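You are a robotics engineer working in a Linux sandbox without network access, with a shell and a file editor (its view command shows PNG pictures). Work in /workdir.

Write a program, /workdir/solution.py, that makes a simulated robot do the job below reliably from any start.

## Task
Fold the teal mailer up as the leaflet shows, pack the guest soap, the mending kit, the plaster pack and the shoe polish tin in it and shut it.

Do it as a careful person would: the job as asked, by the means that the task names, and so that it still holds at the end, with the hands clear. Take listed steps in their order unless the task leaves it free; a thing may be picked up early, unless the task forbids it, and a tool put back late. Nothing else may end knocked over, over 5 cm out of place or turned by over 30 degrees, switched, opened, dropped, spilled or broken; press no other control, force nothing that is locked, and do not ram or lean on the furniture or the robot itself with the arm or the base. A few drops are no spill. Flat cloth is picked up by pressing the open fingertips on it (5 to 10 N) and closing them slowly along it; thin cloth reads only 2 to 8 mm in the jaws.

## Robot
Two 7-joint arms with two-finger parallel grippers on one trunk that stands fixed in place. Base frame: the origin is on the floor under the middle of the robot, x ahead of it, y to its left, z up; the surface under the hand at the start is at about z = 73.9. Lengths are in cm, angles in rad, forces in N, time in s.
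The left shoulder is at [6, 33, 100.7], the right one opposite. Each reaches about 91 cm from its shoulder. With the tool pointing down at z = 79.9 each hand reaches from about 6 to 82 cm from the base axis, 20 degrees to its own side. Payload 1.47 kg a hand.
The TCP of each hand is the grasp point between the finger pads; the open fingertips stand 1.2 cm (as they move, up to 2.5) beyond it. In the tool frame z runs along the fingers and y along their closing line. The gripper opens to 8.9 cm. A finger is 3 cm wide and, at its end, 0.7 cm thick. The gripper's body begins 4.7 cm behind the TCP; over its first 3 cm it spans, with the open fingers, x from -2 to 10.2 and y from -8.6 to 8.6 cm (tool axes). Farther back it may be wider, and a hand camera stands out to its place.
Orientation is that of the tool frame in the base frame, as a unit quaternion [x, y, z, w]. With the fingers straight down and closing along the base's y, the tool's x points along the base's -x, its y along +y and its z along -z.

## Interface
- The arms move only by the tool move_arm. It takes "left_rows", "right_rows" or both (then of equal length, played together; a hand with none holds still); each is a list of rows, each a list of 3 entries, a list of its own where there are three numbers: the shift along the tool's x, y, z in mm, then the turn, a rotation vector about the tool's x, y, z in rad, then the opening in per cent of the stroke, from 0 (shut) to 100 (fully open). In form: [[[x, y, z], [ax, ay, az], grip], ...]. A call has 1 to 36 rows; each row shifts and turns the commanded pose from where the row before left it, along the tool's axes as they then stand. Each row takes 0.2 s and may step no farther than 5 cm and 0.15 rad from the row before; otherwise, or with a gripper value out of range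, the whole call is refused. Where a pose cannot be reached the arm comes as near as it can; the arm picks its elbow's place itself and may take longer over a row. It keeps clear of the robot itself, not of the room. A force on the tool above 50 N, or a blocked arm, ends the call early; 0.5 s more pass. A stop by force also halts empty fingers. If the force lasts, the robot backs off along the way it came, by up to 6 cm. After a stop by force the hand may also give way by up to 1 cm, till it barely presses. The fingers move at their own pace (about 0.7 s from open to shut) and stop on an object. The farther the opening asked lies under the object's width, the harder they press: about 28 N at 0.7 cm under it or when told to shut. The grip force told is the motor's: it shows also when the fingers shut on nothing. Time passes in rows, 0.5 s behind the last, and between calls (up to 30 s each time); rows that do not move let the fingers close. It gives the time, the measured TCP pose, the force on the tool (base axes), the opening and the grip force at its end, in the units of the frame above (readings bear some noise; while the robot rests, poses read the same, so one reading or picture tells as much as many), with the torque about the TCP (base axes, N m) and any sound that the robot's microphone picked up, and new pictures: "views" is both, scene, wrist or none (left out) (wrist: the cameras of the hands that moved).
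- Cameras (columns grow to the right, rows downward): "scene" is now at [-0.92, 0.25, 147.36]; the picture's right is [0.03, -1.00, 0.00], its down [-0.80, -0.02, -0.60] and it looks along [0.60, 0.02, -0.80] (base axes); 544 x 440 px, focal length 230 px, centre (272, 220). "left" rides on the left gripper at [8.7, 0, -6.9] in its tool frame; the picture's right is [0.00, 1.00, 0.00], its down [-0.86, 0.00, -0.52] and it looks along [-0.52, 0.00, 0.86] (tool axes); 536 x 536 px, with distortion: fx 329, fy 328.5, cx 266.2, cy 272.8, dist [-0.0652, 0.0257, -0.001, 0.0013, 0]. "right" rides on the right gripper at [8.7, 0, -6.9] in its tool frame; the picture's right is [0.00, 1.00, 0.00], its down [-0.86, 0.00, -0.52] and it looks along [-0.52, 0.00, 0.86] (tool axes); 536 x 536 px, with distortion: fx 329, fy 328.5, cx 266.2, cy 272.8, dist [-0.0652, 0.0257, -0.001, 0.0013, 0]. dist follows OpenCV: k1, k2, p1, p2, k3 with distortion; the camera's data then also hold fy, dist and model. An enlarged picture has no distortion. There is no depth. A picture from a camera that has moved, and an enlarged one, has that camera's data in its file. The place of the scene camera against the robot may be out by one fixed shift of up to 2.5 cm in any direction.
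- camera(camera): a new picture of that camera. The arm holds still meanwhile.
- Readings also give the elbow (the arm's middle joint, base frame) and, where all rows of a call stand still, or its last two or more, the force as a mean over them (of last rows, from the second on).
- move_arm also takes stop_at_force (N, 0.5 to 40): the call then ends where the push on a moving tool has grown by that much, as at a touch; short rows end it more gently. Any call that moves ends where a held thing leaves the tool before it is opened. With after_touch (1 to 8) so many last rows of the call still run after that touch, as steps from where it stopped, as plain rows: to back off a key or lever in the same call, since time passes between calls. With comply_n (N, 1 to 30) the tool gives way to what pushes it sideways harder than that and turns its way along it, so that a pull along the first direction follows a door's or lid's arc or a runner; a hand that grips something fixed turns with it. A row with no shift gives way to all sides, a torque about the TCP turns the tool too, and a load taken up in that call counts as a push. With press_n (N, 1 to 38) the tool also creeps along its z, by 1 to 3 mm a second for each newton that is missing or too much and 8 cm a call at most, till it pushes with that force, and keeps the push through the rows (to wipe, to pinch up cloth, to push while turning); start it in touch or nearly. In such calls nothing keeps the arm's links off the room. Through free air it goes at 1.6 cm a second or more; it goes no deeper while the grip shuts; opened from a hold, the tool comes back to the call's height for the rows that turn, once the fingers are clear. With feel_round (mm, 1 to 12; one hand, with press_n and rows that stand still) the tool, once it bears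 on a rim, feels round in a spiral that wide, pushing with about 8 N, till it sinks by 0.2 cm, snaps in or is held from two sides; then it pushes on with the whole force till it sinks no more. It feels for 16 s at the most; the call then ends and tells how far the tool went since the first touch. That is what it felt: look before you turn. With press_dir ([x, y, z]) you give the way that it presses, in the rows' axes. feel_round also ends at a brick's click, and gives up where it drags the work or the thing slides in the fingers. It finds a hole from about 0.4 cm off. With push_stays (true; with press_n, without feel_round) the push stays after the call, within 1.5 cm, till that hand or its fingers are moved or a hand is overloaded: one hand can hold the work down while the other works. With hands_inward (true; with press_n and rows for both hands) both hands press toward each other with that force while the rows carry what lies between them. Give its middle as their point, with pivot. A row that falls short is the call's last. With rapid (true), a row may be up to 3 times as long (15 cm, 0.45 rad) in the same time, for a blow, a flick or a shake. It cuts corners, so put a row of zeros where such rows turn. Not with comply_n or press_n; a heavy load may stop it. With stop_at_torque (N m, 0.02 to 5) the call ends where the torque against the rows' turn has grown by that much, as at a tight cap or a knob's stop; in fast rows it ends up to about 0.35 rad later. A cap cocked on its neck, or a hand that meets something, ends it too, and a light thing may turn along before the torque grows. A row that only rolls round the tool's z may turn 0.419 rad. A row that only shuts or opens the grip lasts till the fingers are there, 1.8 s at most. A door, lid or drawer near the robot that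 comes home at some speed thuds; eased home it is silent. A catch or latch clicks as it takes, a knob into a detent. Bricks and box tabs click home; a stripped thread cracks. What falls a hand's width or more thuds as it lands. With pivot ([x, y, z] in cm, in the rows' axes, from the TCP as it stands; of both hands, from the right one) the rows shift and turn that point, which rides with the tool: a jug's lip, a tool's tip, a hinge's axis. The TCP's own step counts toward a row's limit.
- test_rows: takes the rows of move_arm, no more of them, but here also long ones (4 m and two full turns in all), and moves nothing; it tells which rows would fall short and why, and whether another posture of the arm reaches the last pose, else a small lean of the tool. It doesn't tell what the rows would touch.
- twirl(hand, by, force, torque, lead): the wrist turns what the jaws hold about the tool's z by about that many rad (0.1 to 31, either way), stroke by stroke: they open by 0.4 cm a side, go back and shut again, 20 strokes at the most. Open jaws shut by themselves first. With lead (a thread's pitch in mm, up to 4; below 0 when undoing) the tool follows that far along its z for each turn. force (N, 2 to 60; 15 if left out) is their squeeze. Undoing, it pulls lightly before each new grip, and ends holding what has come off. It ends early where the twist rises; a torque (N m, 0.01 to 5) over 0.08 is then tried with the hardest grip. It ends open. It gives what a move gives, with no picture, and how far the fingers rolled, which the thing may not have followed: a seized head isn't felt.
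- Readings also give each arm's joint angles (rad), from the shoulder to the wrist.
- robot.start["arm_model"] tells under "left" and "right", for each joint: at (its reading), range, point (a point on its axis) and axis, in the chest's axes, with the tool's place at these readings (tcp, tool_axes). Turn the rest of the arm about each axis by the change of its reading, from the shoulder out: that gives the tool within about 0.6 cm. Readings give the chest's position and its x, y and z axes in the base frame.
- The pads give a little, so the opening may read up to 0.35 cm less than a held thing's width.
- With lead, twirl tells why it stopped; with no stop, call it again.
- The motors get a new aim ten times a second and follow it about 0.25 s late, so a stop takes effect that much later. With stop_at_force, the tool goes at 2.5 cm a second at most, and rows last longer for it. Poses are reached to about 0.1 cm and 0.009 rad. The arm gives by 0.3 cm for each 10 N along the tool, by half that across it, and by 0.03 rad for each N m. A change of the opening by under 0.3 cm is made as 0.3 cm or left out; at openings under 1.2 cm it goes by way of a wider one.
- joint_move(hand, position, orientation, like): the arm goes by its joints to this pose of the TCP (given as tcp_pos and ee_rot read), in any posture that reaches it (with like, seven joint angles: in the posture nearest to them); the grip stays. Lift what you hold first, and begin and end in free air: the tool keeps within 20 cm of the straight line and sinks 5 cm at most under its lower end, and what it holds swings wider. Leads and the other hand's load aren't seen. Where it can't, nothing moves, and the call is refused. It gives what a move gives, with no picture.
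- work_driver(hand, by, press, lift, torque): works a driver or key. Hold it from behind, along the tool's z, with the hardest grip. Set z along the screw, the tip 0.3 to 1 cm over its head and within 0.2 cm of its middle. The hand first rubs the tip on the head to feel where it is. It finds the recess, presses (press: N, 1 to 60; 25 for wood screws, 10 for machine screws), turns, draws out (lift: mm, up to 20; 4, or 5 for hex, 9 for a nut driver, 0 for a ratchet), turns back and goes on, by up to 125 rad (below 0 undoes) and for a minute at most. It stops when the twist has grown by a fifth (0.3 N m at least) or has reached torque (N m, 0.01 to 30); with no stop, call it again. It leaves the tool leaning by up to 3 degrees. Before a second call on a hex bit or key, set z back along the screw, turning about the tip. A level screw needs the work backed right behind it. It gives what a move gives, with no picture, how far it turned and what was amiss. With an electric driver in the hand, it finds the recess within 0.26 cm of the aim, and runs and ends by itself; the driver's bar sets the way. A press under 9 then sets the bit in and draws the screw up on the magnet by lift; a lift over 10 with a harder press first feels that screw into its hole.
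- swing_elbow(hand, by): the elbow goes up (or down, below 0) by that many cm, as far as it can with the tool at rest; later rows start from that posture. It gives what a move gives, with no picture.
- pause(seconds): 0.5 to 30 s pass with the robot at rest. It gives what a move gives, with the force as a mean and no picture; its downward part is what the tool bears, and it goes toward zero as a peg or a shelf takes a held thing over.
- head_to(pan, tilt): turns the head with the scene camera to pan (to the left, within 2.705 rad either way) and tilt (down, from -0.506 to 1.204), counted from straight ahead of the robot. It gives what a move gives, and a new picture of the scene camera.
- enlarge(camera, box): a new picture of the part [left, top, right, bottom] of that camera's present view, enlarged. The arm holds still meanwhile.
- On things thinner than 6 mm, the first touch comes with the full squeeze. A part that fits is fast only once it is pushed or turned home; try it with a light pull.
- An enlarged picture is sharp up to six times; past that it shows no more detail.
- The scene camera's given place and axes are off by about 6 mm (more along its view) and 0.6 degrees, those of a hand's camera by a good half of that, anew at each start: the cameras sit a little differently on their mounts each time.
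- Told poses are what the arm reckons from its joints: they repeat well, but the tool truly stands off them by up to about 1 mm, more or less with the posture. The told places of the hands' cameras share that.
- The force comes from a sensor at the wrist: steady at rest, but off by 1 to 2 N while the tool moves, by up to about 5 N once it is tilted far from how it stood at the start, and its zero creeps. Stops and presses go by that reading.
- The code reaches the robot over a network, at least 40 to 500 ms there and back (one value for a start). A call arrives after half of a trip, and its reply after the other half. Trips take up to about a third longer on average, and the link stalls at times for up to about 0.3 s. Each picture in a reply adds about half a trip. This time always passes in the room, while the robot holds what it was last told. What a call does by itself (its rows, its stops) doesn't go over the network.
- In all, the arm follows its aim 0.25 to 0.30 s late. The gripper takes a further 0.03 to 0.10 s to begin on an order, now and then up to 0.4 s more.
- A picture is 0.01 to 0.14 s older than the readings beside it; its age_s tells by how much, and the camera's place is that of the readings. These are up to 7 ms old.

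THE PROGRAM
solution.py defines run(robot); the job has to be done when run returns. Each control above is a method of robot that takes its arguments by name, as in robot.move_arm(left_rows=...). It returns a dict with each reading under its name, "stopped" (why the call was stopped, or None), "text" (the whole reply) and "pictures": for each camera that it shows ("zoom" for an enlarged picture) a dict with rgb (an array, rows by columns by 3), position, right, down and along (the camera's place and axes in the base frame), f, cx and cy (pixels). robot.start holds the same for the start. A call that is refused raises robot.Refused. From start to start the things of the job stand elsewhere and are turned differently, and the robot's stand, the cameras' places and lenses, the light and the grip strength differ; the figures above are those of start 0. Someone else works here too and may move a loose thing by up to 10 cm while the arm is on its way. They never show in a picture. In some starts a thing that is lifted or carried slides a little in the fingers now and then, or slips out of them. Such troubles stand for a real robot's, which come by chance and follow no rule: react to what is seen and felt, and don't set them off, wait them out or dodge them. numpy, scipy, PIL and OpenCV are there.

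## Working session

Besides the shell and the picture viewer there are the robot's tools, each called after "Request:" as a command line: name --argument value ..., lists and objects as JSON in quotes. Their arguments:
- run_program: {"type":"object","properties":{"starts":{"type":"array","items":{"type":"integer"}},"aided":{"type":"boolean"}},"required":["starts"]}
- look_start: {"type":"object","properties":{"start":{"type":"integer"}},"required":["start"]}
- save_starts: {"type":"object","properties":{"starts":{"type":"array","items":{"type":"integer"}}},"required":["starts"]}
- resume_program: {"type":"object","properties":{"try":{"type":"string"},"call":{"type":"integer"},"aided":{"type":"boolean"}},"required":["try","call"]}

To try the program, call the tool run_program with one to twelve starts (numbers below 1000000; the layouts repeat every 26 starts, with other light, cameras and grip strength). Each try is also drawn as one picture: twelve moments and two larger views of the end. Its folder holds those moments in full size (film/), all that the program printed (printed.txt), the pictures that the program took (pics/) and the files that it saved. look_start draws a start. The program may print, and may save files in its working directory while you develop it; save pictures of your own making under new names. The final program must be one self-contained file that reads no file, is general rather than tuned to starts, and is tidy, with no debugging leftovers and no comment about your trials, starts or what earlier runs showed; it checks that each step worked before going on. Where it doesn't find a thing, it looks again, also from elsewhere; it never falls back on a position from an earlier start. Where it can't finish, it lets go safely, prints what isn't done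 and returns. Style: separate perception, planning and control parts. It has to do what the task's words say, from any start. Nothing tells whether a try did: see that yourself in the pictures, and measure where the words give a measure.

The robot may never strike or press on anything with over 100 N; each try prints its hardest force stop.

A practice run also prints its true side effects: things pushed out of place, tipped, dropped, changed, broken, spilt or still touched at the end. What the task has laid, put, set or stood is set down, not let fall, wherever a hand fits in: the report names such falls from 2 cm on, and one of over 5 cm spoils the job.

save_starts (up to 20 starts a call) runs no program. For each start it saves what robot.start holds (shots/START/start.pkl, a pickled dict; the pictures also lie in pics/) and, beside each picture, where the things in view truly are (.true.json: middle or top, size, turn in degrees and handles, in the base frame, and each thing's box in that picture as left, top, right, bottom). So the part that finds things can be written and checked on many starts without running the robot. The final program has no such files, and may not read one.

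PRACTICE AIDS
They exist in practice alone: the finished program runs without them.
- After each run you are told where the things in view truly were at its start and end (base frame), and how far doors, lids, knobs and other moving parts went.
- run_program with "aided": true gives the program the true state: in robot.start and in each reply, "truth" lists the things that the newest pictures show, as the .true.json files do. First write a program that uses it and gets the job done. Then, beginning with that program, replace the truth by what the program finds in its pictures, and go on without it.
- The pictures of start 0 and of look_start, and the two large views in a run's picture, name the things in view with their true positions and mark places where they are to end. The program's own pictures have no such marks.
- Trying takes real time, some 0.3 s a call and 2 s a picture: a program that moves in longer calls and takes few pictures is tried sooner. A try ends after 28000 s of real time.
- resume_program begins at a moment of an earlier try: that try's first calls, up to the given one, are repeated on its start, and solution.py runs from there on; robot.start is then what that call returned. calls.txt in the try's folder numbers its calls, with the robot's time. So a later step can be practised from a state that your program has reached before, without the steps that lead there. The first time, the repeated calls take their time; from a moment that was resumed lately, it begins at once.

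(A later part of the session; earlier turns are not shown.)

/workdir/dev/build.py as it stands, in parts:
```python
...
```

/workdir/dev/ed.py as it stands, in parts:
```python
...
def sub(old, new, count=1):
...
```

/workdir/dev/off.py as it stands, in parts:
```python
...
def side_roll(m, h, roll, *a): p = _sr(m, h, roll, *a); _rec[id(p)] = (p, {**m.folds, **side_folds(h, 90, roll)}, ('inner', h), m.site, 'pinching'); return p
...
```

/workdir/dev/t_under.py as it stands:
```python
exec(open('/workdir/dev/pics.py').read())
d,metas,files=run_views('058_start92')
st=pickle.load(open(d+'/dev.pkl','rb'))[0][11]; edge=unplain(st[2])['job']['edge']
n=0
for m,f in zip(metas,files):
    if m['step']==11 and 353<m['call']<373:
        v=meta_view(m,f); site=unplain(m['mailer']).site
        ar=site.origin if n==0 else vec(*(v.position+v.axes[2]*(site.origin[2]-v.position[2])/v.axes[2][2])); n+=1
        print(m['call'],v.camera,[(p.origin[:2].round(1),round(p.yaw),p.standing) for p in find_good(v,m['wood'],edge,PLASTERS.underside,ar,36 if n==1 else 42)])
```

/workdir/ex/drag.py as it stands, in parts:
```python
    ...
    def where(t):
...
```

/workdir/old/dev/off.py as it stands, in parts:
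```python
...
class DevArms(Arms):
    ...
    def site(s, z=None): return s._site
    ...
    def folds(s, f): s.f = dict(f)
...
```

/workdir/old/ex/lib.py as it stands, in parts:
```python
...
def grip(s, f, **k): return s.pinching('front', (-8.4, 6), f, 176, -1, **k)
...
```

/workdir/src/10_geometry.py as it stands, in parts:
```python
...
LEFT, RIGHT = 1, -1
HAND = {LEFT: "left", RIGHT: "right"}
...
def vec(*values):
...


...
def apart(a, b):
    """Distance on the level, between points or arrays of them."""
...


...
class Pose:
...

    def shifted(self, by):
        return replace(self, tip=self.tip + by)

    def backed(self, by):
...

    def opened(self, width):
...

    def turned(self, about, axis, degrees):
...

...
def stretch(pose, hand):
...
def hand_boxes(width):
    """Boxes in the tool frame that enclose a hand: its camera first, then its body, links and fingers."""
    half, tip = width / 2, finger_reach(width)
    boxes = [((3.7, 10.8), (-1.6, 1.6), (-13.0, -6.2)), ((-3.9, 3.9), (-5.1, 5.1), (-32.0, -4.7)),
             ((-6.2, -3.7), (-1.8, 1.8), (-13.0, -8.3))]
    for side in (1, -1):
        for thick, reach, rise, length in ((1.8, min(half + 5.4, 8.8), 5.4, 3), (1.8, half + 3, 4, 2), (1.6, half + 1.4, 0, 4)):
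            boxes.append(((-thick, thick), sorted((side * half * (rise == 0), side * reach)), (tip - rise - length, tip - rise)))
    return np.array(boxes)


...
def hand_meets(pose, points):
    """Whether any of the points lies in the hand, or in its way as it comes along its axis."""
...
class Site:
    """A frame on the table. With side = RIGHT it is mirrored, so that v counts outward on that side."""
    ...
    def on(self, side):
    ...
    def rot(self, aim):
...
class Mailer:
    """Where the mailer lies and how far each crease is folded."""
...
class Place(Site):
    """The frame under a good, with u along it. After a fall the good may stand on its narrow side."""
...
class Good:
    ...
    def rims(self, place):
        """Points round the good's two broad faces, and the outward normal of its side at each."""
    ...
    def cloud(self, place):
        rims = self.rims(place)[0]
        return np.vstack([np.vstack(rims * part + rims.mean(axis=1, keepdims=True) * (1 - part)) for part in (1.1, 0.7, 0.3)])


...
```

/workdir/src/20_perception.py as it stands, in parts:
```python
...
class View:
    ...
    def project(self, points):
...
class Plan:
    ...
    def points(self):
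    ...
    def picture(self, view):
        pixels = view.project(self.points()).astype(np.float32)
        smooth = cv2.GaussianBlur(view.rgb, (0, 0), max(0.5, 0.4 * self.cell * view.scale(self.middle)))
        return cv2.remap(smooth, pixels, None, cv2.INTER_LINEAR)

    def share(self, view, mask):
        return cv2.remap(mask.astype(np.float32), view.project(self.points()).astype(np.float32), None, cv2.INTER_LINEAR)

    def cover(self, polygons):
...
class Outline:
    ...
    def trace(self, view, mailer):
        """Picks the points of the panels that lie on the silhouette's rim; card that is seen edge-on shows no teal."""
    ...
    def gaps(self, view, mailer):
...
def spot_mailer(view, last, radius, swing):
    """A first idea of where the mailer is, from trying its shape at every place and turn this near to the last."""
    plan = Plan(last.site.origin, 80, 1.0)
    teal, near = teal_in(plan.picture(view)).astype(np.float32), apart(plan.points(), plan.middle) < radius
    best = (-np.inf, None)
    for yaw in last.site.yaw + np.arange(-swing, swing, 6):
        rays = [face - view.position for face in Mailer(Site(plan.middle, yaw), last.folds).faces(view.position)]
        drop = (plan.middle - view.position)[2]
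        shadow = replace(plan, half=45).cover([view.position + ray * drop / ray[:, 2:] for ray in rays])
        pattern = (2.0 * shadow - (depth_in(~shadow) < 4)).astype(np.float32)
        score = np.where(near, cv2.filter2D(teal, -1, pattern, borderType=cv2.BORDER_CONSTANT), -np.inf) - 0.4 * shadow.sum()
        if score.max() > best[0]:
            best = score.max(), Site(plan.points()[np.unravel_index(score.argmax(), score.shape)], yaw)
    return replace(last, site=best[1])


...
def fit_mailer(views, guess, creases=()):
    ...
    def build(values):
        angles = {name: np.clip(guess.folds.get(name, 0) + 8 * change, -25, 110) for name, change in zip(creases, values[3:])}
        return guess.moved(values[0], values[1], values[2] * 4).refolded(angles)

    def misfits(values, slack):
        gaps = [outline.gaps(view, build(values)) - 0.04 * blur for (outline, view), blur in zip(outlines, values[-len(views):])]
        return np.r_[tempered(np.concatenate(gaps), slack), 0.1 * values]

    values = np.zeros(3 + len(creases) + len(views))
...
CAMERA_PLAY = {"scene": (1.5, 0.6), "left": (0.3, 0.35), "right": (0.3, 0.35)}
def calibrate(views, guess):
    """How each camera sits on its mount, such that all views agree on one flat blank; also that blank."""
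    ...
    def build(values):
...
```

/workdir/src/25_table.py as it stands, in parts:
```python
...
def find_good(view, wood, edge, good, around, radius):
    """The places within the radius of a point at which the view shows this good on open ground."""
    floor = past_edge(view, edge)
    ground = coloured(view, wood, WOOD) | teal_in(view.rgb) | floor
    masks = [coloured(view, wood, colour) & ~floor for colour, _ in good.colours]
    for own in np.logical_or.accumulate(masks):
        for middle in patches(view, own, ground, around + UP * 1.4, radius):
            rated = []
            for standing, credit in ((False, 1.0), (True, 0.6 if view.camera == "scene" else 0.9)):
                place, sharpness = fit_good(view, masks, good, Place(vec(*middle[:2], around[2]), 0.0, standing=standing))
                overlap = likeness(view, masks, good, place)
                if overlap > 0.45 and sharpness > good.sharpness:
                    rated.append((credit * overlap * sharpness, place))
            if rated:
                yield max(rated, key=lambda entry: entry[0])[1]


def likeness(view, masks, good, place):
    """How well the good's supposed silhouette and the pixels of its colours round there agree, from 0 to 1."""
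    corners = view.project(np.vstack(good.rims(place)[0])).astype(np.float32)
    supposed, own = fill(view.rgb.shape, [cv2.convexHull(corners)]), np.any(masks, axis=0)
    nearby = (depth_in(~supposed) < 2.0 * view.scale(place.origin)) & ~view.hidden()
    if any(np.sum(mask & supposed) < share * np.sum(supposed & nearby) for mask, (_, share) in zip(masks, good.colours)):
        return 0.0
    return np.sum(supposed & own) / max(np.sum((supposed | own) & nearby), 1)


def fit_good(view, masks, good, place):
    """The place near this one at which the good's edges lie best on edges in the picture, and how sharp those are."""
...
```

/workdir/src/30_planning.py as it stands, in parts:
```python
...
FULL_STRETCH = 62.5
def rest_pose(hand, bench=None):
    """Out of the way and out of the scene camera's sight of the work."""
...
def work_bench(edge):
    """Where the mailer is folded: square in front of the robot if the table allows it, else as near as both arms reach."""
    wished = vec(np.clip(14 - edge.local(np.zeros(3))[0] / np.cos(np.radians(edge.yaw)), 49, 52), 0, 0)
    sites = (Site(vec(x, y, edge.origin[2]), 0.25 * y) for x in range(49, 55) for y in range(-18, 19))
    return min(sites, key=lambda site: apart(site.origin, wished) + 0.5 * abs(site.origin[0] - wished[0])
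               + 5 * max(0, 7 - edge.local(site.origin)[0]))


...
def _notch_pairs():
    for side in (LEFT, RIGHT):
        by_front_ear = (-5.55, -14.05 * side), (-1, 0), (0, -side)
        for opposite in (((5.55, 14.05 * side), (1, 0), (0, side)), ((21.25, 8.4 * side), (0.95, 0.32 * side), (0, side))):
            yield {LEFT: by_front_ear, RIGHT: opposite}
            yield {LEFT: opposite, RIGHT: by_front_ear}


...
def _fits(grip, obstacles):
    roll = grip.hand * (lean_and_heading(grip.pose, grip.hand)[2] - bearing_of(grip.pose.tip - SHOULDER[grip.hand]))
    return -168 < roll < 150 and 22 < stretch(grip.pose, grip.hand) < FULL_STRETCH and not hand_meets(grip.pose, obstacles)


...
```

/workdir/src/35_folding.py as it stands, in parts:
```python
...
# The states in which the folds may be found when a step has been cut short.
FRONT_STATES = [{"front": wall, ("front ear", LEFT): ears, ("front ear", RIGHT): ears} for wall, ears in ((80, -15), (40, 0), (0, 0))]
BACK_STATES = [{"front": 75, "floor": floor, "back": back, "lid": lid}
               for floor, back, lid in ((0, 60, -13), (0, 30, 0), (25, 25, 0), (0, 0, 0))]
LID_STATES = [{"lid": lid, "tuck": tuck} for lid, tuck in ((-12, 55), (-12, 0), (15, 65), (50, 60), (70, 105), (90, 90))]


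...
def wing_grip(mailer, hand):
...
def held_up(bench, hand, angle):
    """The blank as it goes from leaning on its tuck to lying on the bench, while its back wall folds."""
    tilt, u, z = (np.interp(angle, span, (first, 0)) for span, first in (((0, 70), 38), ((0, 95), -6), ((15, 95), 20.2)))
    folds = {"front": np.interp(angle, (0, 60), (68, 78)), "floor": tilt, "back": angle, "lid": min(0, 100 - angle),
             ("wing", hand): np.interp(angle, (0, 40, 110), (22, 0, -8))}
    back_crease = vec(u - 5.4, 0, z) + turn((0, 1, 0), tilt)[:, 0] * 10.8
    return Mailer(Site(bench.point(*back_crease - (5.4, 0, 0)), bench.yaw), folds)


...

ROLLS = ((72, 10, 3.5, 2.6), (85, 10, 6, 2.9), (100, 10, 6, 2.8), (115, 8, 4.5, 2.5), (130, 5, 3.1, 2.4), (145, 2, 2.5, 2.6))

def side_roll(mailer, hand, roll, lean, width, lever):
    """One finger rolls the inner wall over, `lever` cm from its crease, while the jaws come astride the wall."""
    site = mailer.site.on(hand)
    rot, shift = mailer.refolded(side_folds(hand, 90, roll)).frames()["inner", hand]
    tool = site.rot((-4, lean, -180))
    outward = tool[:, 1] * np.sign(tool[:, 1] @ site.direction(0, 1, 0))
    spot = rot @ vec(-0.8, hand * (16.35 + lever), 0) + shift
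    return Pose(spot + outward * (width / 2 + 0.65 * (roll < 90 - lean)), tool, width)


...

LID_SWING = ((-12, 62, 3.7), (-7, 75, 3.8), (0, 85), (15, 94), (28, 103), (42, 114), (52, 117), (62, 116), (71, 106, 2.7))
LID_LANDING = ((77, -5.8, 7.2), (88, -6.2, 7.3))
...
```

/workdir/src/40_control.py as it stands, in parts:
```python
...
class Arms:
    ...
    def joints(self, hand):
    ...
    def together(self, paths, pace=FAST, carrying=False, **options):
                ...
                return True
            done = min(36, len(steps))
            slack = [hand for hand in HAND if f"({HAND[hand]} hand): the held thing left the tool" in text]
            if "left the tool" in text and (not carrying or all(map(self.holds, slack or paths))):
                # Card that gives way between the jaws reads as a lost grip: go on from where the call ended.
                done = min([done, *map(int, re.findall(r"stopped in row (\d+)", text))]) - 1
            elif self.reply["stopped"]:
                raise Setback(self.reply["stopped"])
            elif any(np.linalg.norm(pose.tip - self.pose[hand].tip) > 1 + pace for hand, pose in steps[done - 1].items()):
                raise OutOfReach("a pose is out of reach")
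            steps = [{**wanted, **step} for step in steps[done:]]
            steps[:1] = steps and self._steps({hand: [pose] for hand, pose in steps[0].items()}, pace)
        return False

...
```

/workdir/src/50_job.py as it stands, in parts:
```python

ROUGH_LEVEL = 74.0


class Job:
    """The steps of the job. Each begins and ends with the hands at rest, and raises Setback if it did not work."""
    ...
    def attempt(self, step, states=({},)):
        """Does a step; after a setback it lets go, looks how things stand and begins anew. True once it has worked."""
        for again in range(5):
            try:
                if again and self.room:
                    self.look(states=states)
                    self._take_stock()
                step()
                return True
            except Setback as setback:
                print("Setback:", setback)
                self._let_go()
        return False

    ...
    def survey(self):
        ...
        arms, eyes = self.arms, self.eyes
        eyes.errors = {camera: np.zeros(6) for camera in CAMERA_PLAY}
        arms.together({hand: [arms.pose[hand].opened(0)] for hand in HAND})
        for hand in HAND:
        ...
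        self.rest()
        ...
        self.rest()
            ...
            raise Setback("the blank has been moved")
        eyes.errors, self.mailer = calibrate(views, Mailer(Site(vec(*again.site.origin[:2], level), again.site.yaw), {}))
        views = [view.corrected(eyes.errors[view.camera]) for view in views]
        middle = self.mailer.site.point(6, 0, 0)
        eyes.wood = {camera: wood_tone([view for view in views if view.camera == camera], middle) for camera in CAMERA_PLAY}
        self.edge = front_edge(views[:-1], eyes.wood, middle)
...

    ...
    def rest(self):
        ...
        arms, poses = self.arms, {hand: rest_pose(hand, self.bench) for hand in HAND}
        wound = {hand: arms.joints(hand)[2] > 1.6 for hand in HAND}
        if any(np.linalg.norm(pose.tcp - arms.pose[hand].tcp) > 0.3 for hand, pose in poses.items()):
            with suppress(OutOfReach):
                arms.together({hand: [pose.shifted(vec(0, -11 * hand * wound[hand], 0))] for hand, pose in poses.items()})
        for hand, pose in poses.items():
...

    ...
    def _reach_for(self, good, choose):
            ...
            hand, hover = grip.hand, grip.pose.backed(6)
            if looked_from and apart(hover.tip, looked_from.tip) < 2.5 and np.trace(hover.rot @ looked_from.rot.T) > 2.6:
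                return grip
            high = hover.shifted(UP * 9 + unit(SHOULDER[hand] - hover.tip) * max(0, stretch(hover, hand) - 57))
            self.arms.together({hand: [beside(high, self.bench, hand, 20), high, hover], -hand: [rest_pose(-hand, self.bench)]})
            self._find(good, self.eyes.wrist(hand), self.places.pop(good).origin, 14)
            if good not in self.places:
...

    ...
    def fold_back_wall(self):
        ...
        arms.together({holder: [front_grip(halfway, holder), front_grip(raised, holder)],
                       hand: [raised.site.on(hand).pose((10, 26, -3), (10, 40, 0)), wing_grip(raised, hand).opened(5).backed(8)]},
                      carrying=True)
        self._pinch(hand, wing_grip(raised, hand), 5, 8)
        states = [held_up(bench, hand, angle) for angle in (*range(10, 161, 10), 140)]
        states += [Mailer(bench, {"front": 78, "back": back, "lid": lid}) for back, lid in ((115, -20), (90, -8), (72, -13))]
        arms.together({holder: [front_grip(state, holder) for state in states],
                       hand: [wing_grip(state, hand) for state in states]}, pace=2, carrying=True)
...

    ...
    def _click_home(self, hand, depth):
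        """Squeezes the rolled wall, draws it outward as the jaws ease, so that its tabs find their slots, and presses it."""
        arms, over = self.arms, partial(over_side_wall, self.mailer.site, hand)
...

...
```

```bash
cd /workdir && python3 dev/off.py 38 0 > /tmp/off_before.txt 2>&1; python3 - <<'E'
exec(open('dev/ed.py').read())
sub('''    for side in (1, -1):
        for thick, reach, rise, length in ((1.8, min(half + 5.4, 8.8), 5.4, 3), (1.8, half + 3, 4, 2), (1.6, half + 1.4, 0, 4)):
            boxes.append(((-thick, thick), sorted((side * half * (rise == 0), side * reach)), (tip - rise - length, tip - rise)))
''','''    jaw = (1.8, 0, min(half + 5.4, 8.8), 5.4, 3), (1.8, 0, half + 3, 4, 2), (1.6, half, half + 1.4, 0, 4)
    for side, (thick, inner, outer, rise, length) in product((1, -1), jaw):
        boxes.append(((-thick, thick), sorted((side * inner, side * outer)), (tip - rise - length, tip - rise)))
''')
sub('''        return np.vstack([np.vstack(rims * part + rims.mean(axis=1, keepdims=True) * (1 - part)) for part in (1.1, 0.7, 0.3)])
''','''        middles = rims.mean(axis=1, keepdims=True)
        return np.vstack([np.vstack(rims * part + middles * (1 - part)) for part in (1.1, 0.7, 0.3)])
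''')
sub('''        return cv2.remap(mask.astype(np.float32), view.project(self.points()).astype(np.float32), None, cv2.INTER_LINEAR)
''','''        pixels = view.project(self.points()).astype(np.float32)
        return cv2.remap(mask.astype(np.float32), pixels, None, cv2.INTER_LINEAR)
''')
sub('''        score = np.where(near, cv2.filter2D(teal, -1, pattern, borderType=cv2.BORDER_CONSTANT), -np.inf) - 0.4 * shadow.sum()
''','''        overlap = cv2.filter2D(teal, -1, pattern, borderType=cv2.BORDER_CONSTANT)
        score = np.where(near, overlap, -np.inf) - 0.4 * shadow.sum()
''')
sub('''        angles = {name: np.clip(guess.folds.get(name, 0) + 8 * change, -25, 110) for name, change in zip(creases, values[3:])}
''','''        angles = {name: np.clip(guess.folds.get(name, 0) + 8 * change, -25, 110)
                  for name, change in zip(creases, values[3:])}
''')
sub('''        gaps = [outline.gaps(view, build(values)) - 0.04 * blur for (outline, view), blur in zip(outlines, values[-len(views):])]
''','''        gaps = [outline.gaps(view, build(values)) - 0.04 * blur
                for (outline, view), blur in zip(outlines, values[-len(views):])]
''')
sub('''                place, sharpness = fit_good(view, masks, good, Place(vec(*middle[:2], around[2]), 0.0, standing=standing))
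''','''                guess = Place(vec(*middle[:2], around[2]), 0.0, standing=standing)
                place, sharpness = fit_good(view, masks, good, guess)
''')
sub('''    if any(np.sum(mask & supposed) < share * np.sum(supposed & nearby) for mask, (_, share) in zip(masks, good.colours)):
''','''    area = np.sum(supposed & nearby)
    if any(np.sum(mask & supposed) < share * area for mask, (_, share) in zip(masks, good.colours)):
''')
sub('square in front of the robot if the table allows it, else as near as both arms reach.','square before the robot if the table allows it, else as near as both arms reach.')
sub('''        for opposite in (((5.55, 14.05 * side), (1, 0), (0, side)), ((21.25, 8.4 * side), (0.95, 0.32 * side), (0, side))):
''','''        by_back_ear = (5.55, 14.05 * side), (1, 0), (0, side)
        by_wing = (21.25, 8.4 * side), (0.95, 0.32 * side), (0, side)
        for opposite in (by_back_ear, by_wing):
''')
sub('''    return -168 < roll < 150 and 22 < stretch(grip.pose, grip.hand) < FULL_STRETCH and not hand_meets(grip.pose, obstacles)
''','''    in_reach = -168 < roll < 150 and 22 < stretch(grip.pose, grip.hand) < FULL_STRETCH
    return in_reach and not hand_meets(grip.pose, obstacles)
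''')
sub('''("front ear", RIGHT): ears} for wall''','''("front ear", RIGHT): ears}
                for wall''')
sub('''LID_STATES = [{"lid": lid, "tuck": tuck} for''','''LID_STATES = [{"lid": lid, "tuck": tuck}
              for''')
sub('''(first, 0)) for span, first in''','''(first, 0))
                  for span, first in''')
sub('''ROLLS = ((72, 10, 3.5, 2.6), (85, 10, 6, 2.9), (100, 10, 6, 2.8), (115''','''# The stages in which a side wall is rolled: roll, lean, width and lever.
ROLLS = ((72, 10, 3.5, 2.6), (85, 10, 6, 2.9), (100, 10, 6, 2.8),
         (115''')
sub('''    site = mailer.site.on(hand)
    return side_roll(mailer, hand, 100, 20, 3.6, 2.6).turned(''','''    site, upright = mailer.site.on(hand), side_roll(mailer, hand, 100, 20, 3.6, 2.6)
    return upright.turned(''')
sub('''LID_SWING = ((-12, 62, 3.7), (-7, 75, 3.8), (0, 85), (15, 94), (28, 103), (42''','''# The stages in which the lid is shut, as lid_push and then lid_press take them.
LID_SWING = ((-12, 62, 3.7), (-7, 75, 3.8), (0, 85), (15, 94), (28, 103),
             (42''')
sub('''            elif any(np.linalg.norm(pose.tip - self.pose[hand].tip) > 1 + pace for hand, pose in steps[done - 1].items()):
''','''            elif any(np.linalg.norm(pose.tip - self.pose[hand].tip) > 1 + pace
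                     for hand, pose in steps[done - 1].items()):
''')
sub('''        eyes.errors, self.mailer = calibrate(views, Mailer(Site(vec(*again.site.origin[:2], level), again.site.yaw), {}))
''','''        levelled = Mailer(Site(vec(*again.site.origin[:2], level), again.site.yaw), {})
        eyes.errors, self.mailer = calibrate(views, levelled)
''')
sub('''middle) for camera in CAMERA_PLAY}''','''middle)
                     for camera in CAMERA_PLAY}''')
sub('''        wound = {hand: arms.joints(hand)[2] > 1.6 for hand in HAND}
''','''        short = {hand: vec(0, -11 * hand, 0) * (arms.joints(hand)[2] > 1.6) for hand in HAND}
''')
sub('''pose.shifted(vec(0, -11 * hand * wound[hand], 0))''','''pose.shifted(short[hand])''')
sub('''            if looked_from and apart(hover.tip, looked_from.tip) < 2.5 and np.trace(hover.rot @ looked_from.rot.T) > 2.6:
''','''            if looked_from and hover.resembles(looked_from):
''')
sub('''    def shifted(self, by):
''','''    def resembles(self, other):
        return apart(self.tip, other.tip) < 2.5 and np.trace(self.rot @ other.rot.T) > 2.6

    def shifted(self, by):
''')
sub('''high, hover], -hand: [rest_pose(-hand, self.bench)]})''','''high, hover],
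                                -hand: [rest_pose(-hand, self.bench)]})''')
sub('''                       hand: [raised.site.on(hand).pose((10, 26, -3), (10, 40, 0)), wing_grip(raised, hand).opened(5).backed(8)]},
                      carrying=True)
''','''                       hand: [raised.site.on(hand).pose((10, 26, -3), (10, 40, 0)),
                              wing_grip(raised, hand).opened(5).backed(8)]}, carrying=True)
''')
sub('''"lid": lid}) for back, lid in ((115''','''"lid": lid})
                   for back, lid in ((115''')
sub('''draws it outward as the jaws ease, so that its tabs find their slots, and presses it.''','''draws it out as the jaws ease, so its tabs find their slots, and presses it.''')
sub('''            except Setback as setback:
                print''','''            except (Setback, *UNREADABLE) as setback:
                print''')
sub('''ROUGH_LEVEL = 74.0
''','''ROUGH_LEVEL = 74.0
# What the fits raise on a picture that shows nothing of what they look for.
UNREADABLE = ValueError, cv2.error
''')
E
python3 dev/build.py final; awk 'length>120{print FILENAME":"FNR": "length": "$0}' src/*.py; python3 dev/unused.py; python3 dev/off.py 38 0 > /tmp/off_after.txt 2>&1; diff /tmp/off_before.txt /tmp/off_after.txt && echo same; wc -l /tmp/off_after.txt; tail -3 /tmp/off_after.txt; python3 dev/t_under.py | head -2 | cut -c1-150
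```

```text
2080 lines
undefined set()
4,7c4,7
<   fold_front_w 370 l[ SING0.25] 
<   fold_front_w 373 hh2.6:body/body 
<   fold_front_w 374 hh1.9:body/body 
<   fold_front_w 375 hh2.8:body/body 
---
>   fold_front_w 375 l[ SING0.25] 
>   fold_front_w 378 hh2.6:body/body 
>   fold_front_w 379 hh1.9:body/body 
>   fold_front_w 380 hh2.8:body/body 
10,11c10,11
<   _fold_ear 436 r[ J7:0.10 SING0.02] r.link/wingR:-0.1@13 r.body/wingR:0.2@13
<   _fold_ear 437 r[ SING0.22] 
---
>   _fold_ear 442 r[ J7:0.10 SING0.02] r.link/wingR:-0.1@13 r.body/wingR:0.2@13
>   _fold_ear 443 r[ SING0.22] 
13,14c13,14
<   _fold_ear 436 l[ J7:0.10 SING0.02] l.link/wingL:-0.1@13 l.body/wingL:0.2@13
<   _fold_ear 437 l[ SING0.22] 
---
>   _fold_ear 442 l[ J7:0.10 SING0.02] l.link/wingL:-0.1@13 l.body/wingL:0.2@13
>   _fold_ear 443 l[ SING0.22] 
16,23c16,23
<   _draw_ears 507  r.link/front earR:-0.1@0
<   _draw_ears 510  r.link/front earR:-0.1@0
<   _raise_side 445 l[ J7:0.05] r.link/front earR:-0.1@0
<   _raise_side 447  l.tip/table:-0.2@1
<   _roll_side 464  l.link/outerL:0.2@1 l.link/topL:0.2@1
<   _click_home 469  l.link/innerL:-0.1@1 l.link/topL:-0.1@2 l.link/front earL:-0.0@2 l.link/outerL:-0.0@2
<   _click_home 472  l.link/innerL:-0.1@0 l.link/topL:-0.1@0 l.link/front earL:-0.1@0 l.link/outerL:-0.0@0
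<   _click_home 473  l.link/innerL:-0.1@0
---
>   _draw_ears 513  r.link/front earR:-0.1@0
>   _draw_ears 516  r.link/front earR:-0.1@0
>   _raise_side 451 l[ J7:0.05] r.link/front earR:-0.1@0
>   _raise_side 453  l.tip/table:-0.2@1
>   _roll_side 470  l.link/outerL:0.2@1 l.link/topL:0.2@1
>   _click_home 475  l.link/innerL:-0.1@1 l.link/topL:-0.1@2 l.link/front earL:-0.0@2 l.link/outerL:-0.0@2
>   _click_home 478  l.link/innerL:-0.1@0 l.link/topL:-0.1@0 l.link/front earL:-0.1@0 l.link/outerL:-0.0@0
>   _click_home 479  l.link/innerL:-0.1@0
25,30c25,30
<   _raise_side 445 r[ J7:0.13] 
<   _raise_side 447  r.tip/table:-0.2@1
<   _roll_side 464  r.link/outerR:0.2@1 r.link/topR:0.2@1
<   _click_home 469  r.link/innerR:-0.1@1 r.link/topR:-0.1@2 r.link/outerR:-0.0@2 r.link/front earR:-0.0@2
<   _click_home 472  r.link/innerR:-0.1@0 r.link/topR:-0.1@0 r.link/front earR:-0.1@0 r.link/outerR:-0.0@0
<   _click_home 473  r.link/innerR:-0.1@0
---
>   _raise_side 451 r[ J7:0.13] 
>   _raise_side 453  r.tip/table:-0.2@1
>   _roll_side 470  r.link/outerR:0.2@1 r.link/topR:0.2@1
>   _click_home 475  r.link/innerR:-0.1@1 r.link/topR:-0.1@2 r.link/outerR:-0.0@2 r.link/front earR:-0.0@2
>   _click_home 478  r.link/innerR:-0.1@0 r.link/topR:-0.1@0 r.link/front earR:-0.1@0 r.link/outerR:-0.0@0
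>   _click_home 479  r.link/innerR:-0.1@0
32,33c32,33
<   _fold_wing 562  r.link/wingR:0.0@7 r.body/wingR:0.2@7
<   _fold_wing 562  l.link/wingL:0.0@7 l.body/wingL:0.2@7
---
>   _fold_wing 568  r.link/wingR:0.0@7 r.body/wingR:0.2@7
>   _fold_wing 568  l.link/wingL:0.0@7 l.body/wingL:0.2@7
35,41c35,41
<   _reach_for 330 l[ SING0.12] 
<   _pick 341 l[ SING0.13] 
<   _pick 342 l[ SING0.15] 
<   _pick 343 l[ SING0.19] 
<   pack 583 l[ SING0.17] 
<   _set_down 351  l.tip/floor:0.0@2
<   _release 357  l.tip/floor:-0.1@0
---
>   _reach_for 334 l[ SING0.12] 
>   _pick 346 l[ SING0.13] 
>   _pick 347 l[ SING0.15] 
>   _pick 348 l[ SING0.19] 
>   pack 589 l[ SING0.17] 
>   _set_down 356  l.tip/floor:0.0@2
>   _release 362  l.tip/floor:-0.1@0
43,44c43,44
<   _set_down 351  l.body/front:0.4@2
<   _release 357  l.body/front:0.1@0
---
>   _set_down 356  l.body/front:0.4@2
>   _release 362  l.body/front:0.1@0
46,47c46,47
<   _set_down 351  r.tip/floor:0.0@2
<   _release 357  r.tip/floor:-0.1@0
---
>   _set_down 356  r.tip/floor:0.0@2
>   _release 362  r.tip/floor:-0.1@0
49c49
<   _release 357  r.body/front:0.3@0
---
>   _release 362  r.body/front:0.3@0
51 /tmp/off_after.txt
  _release 362  r.body/front:0.3@0
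13 shutting the lid 745s
793s
354 scene [(array([ 53.5, -15.8]), -40, False), (array([ 82.9, -12.6]), -8, True), (array([84.4,  1.9]), -42, False), (array([ 53.5, -15.8]), -40, Fal
355 scene [(array([84.2,  2.1]), -42, False), (array([84.2,  2.1]), -42, False)]
```

```bash
cd /workdir && cp solution.py old/solution_059.py && cp -r src /tmp/src_bak8
```

```text
(no output)
```

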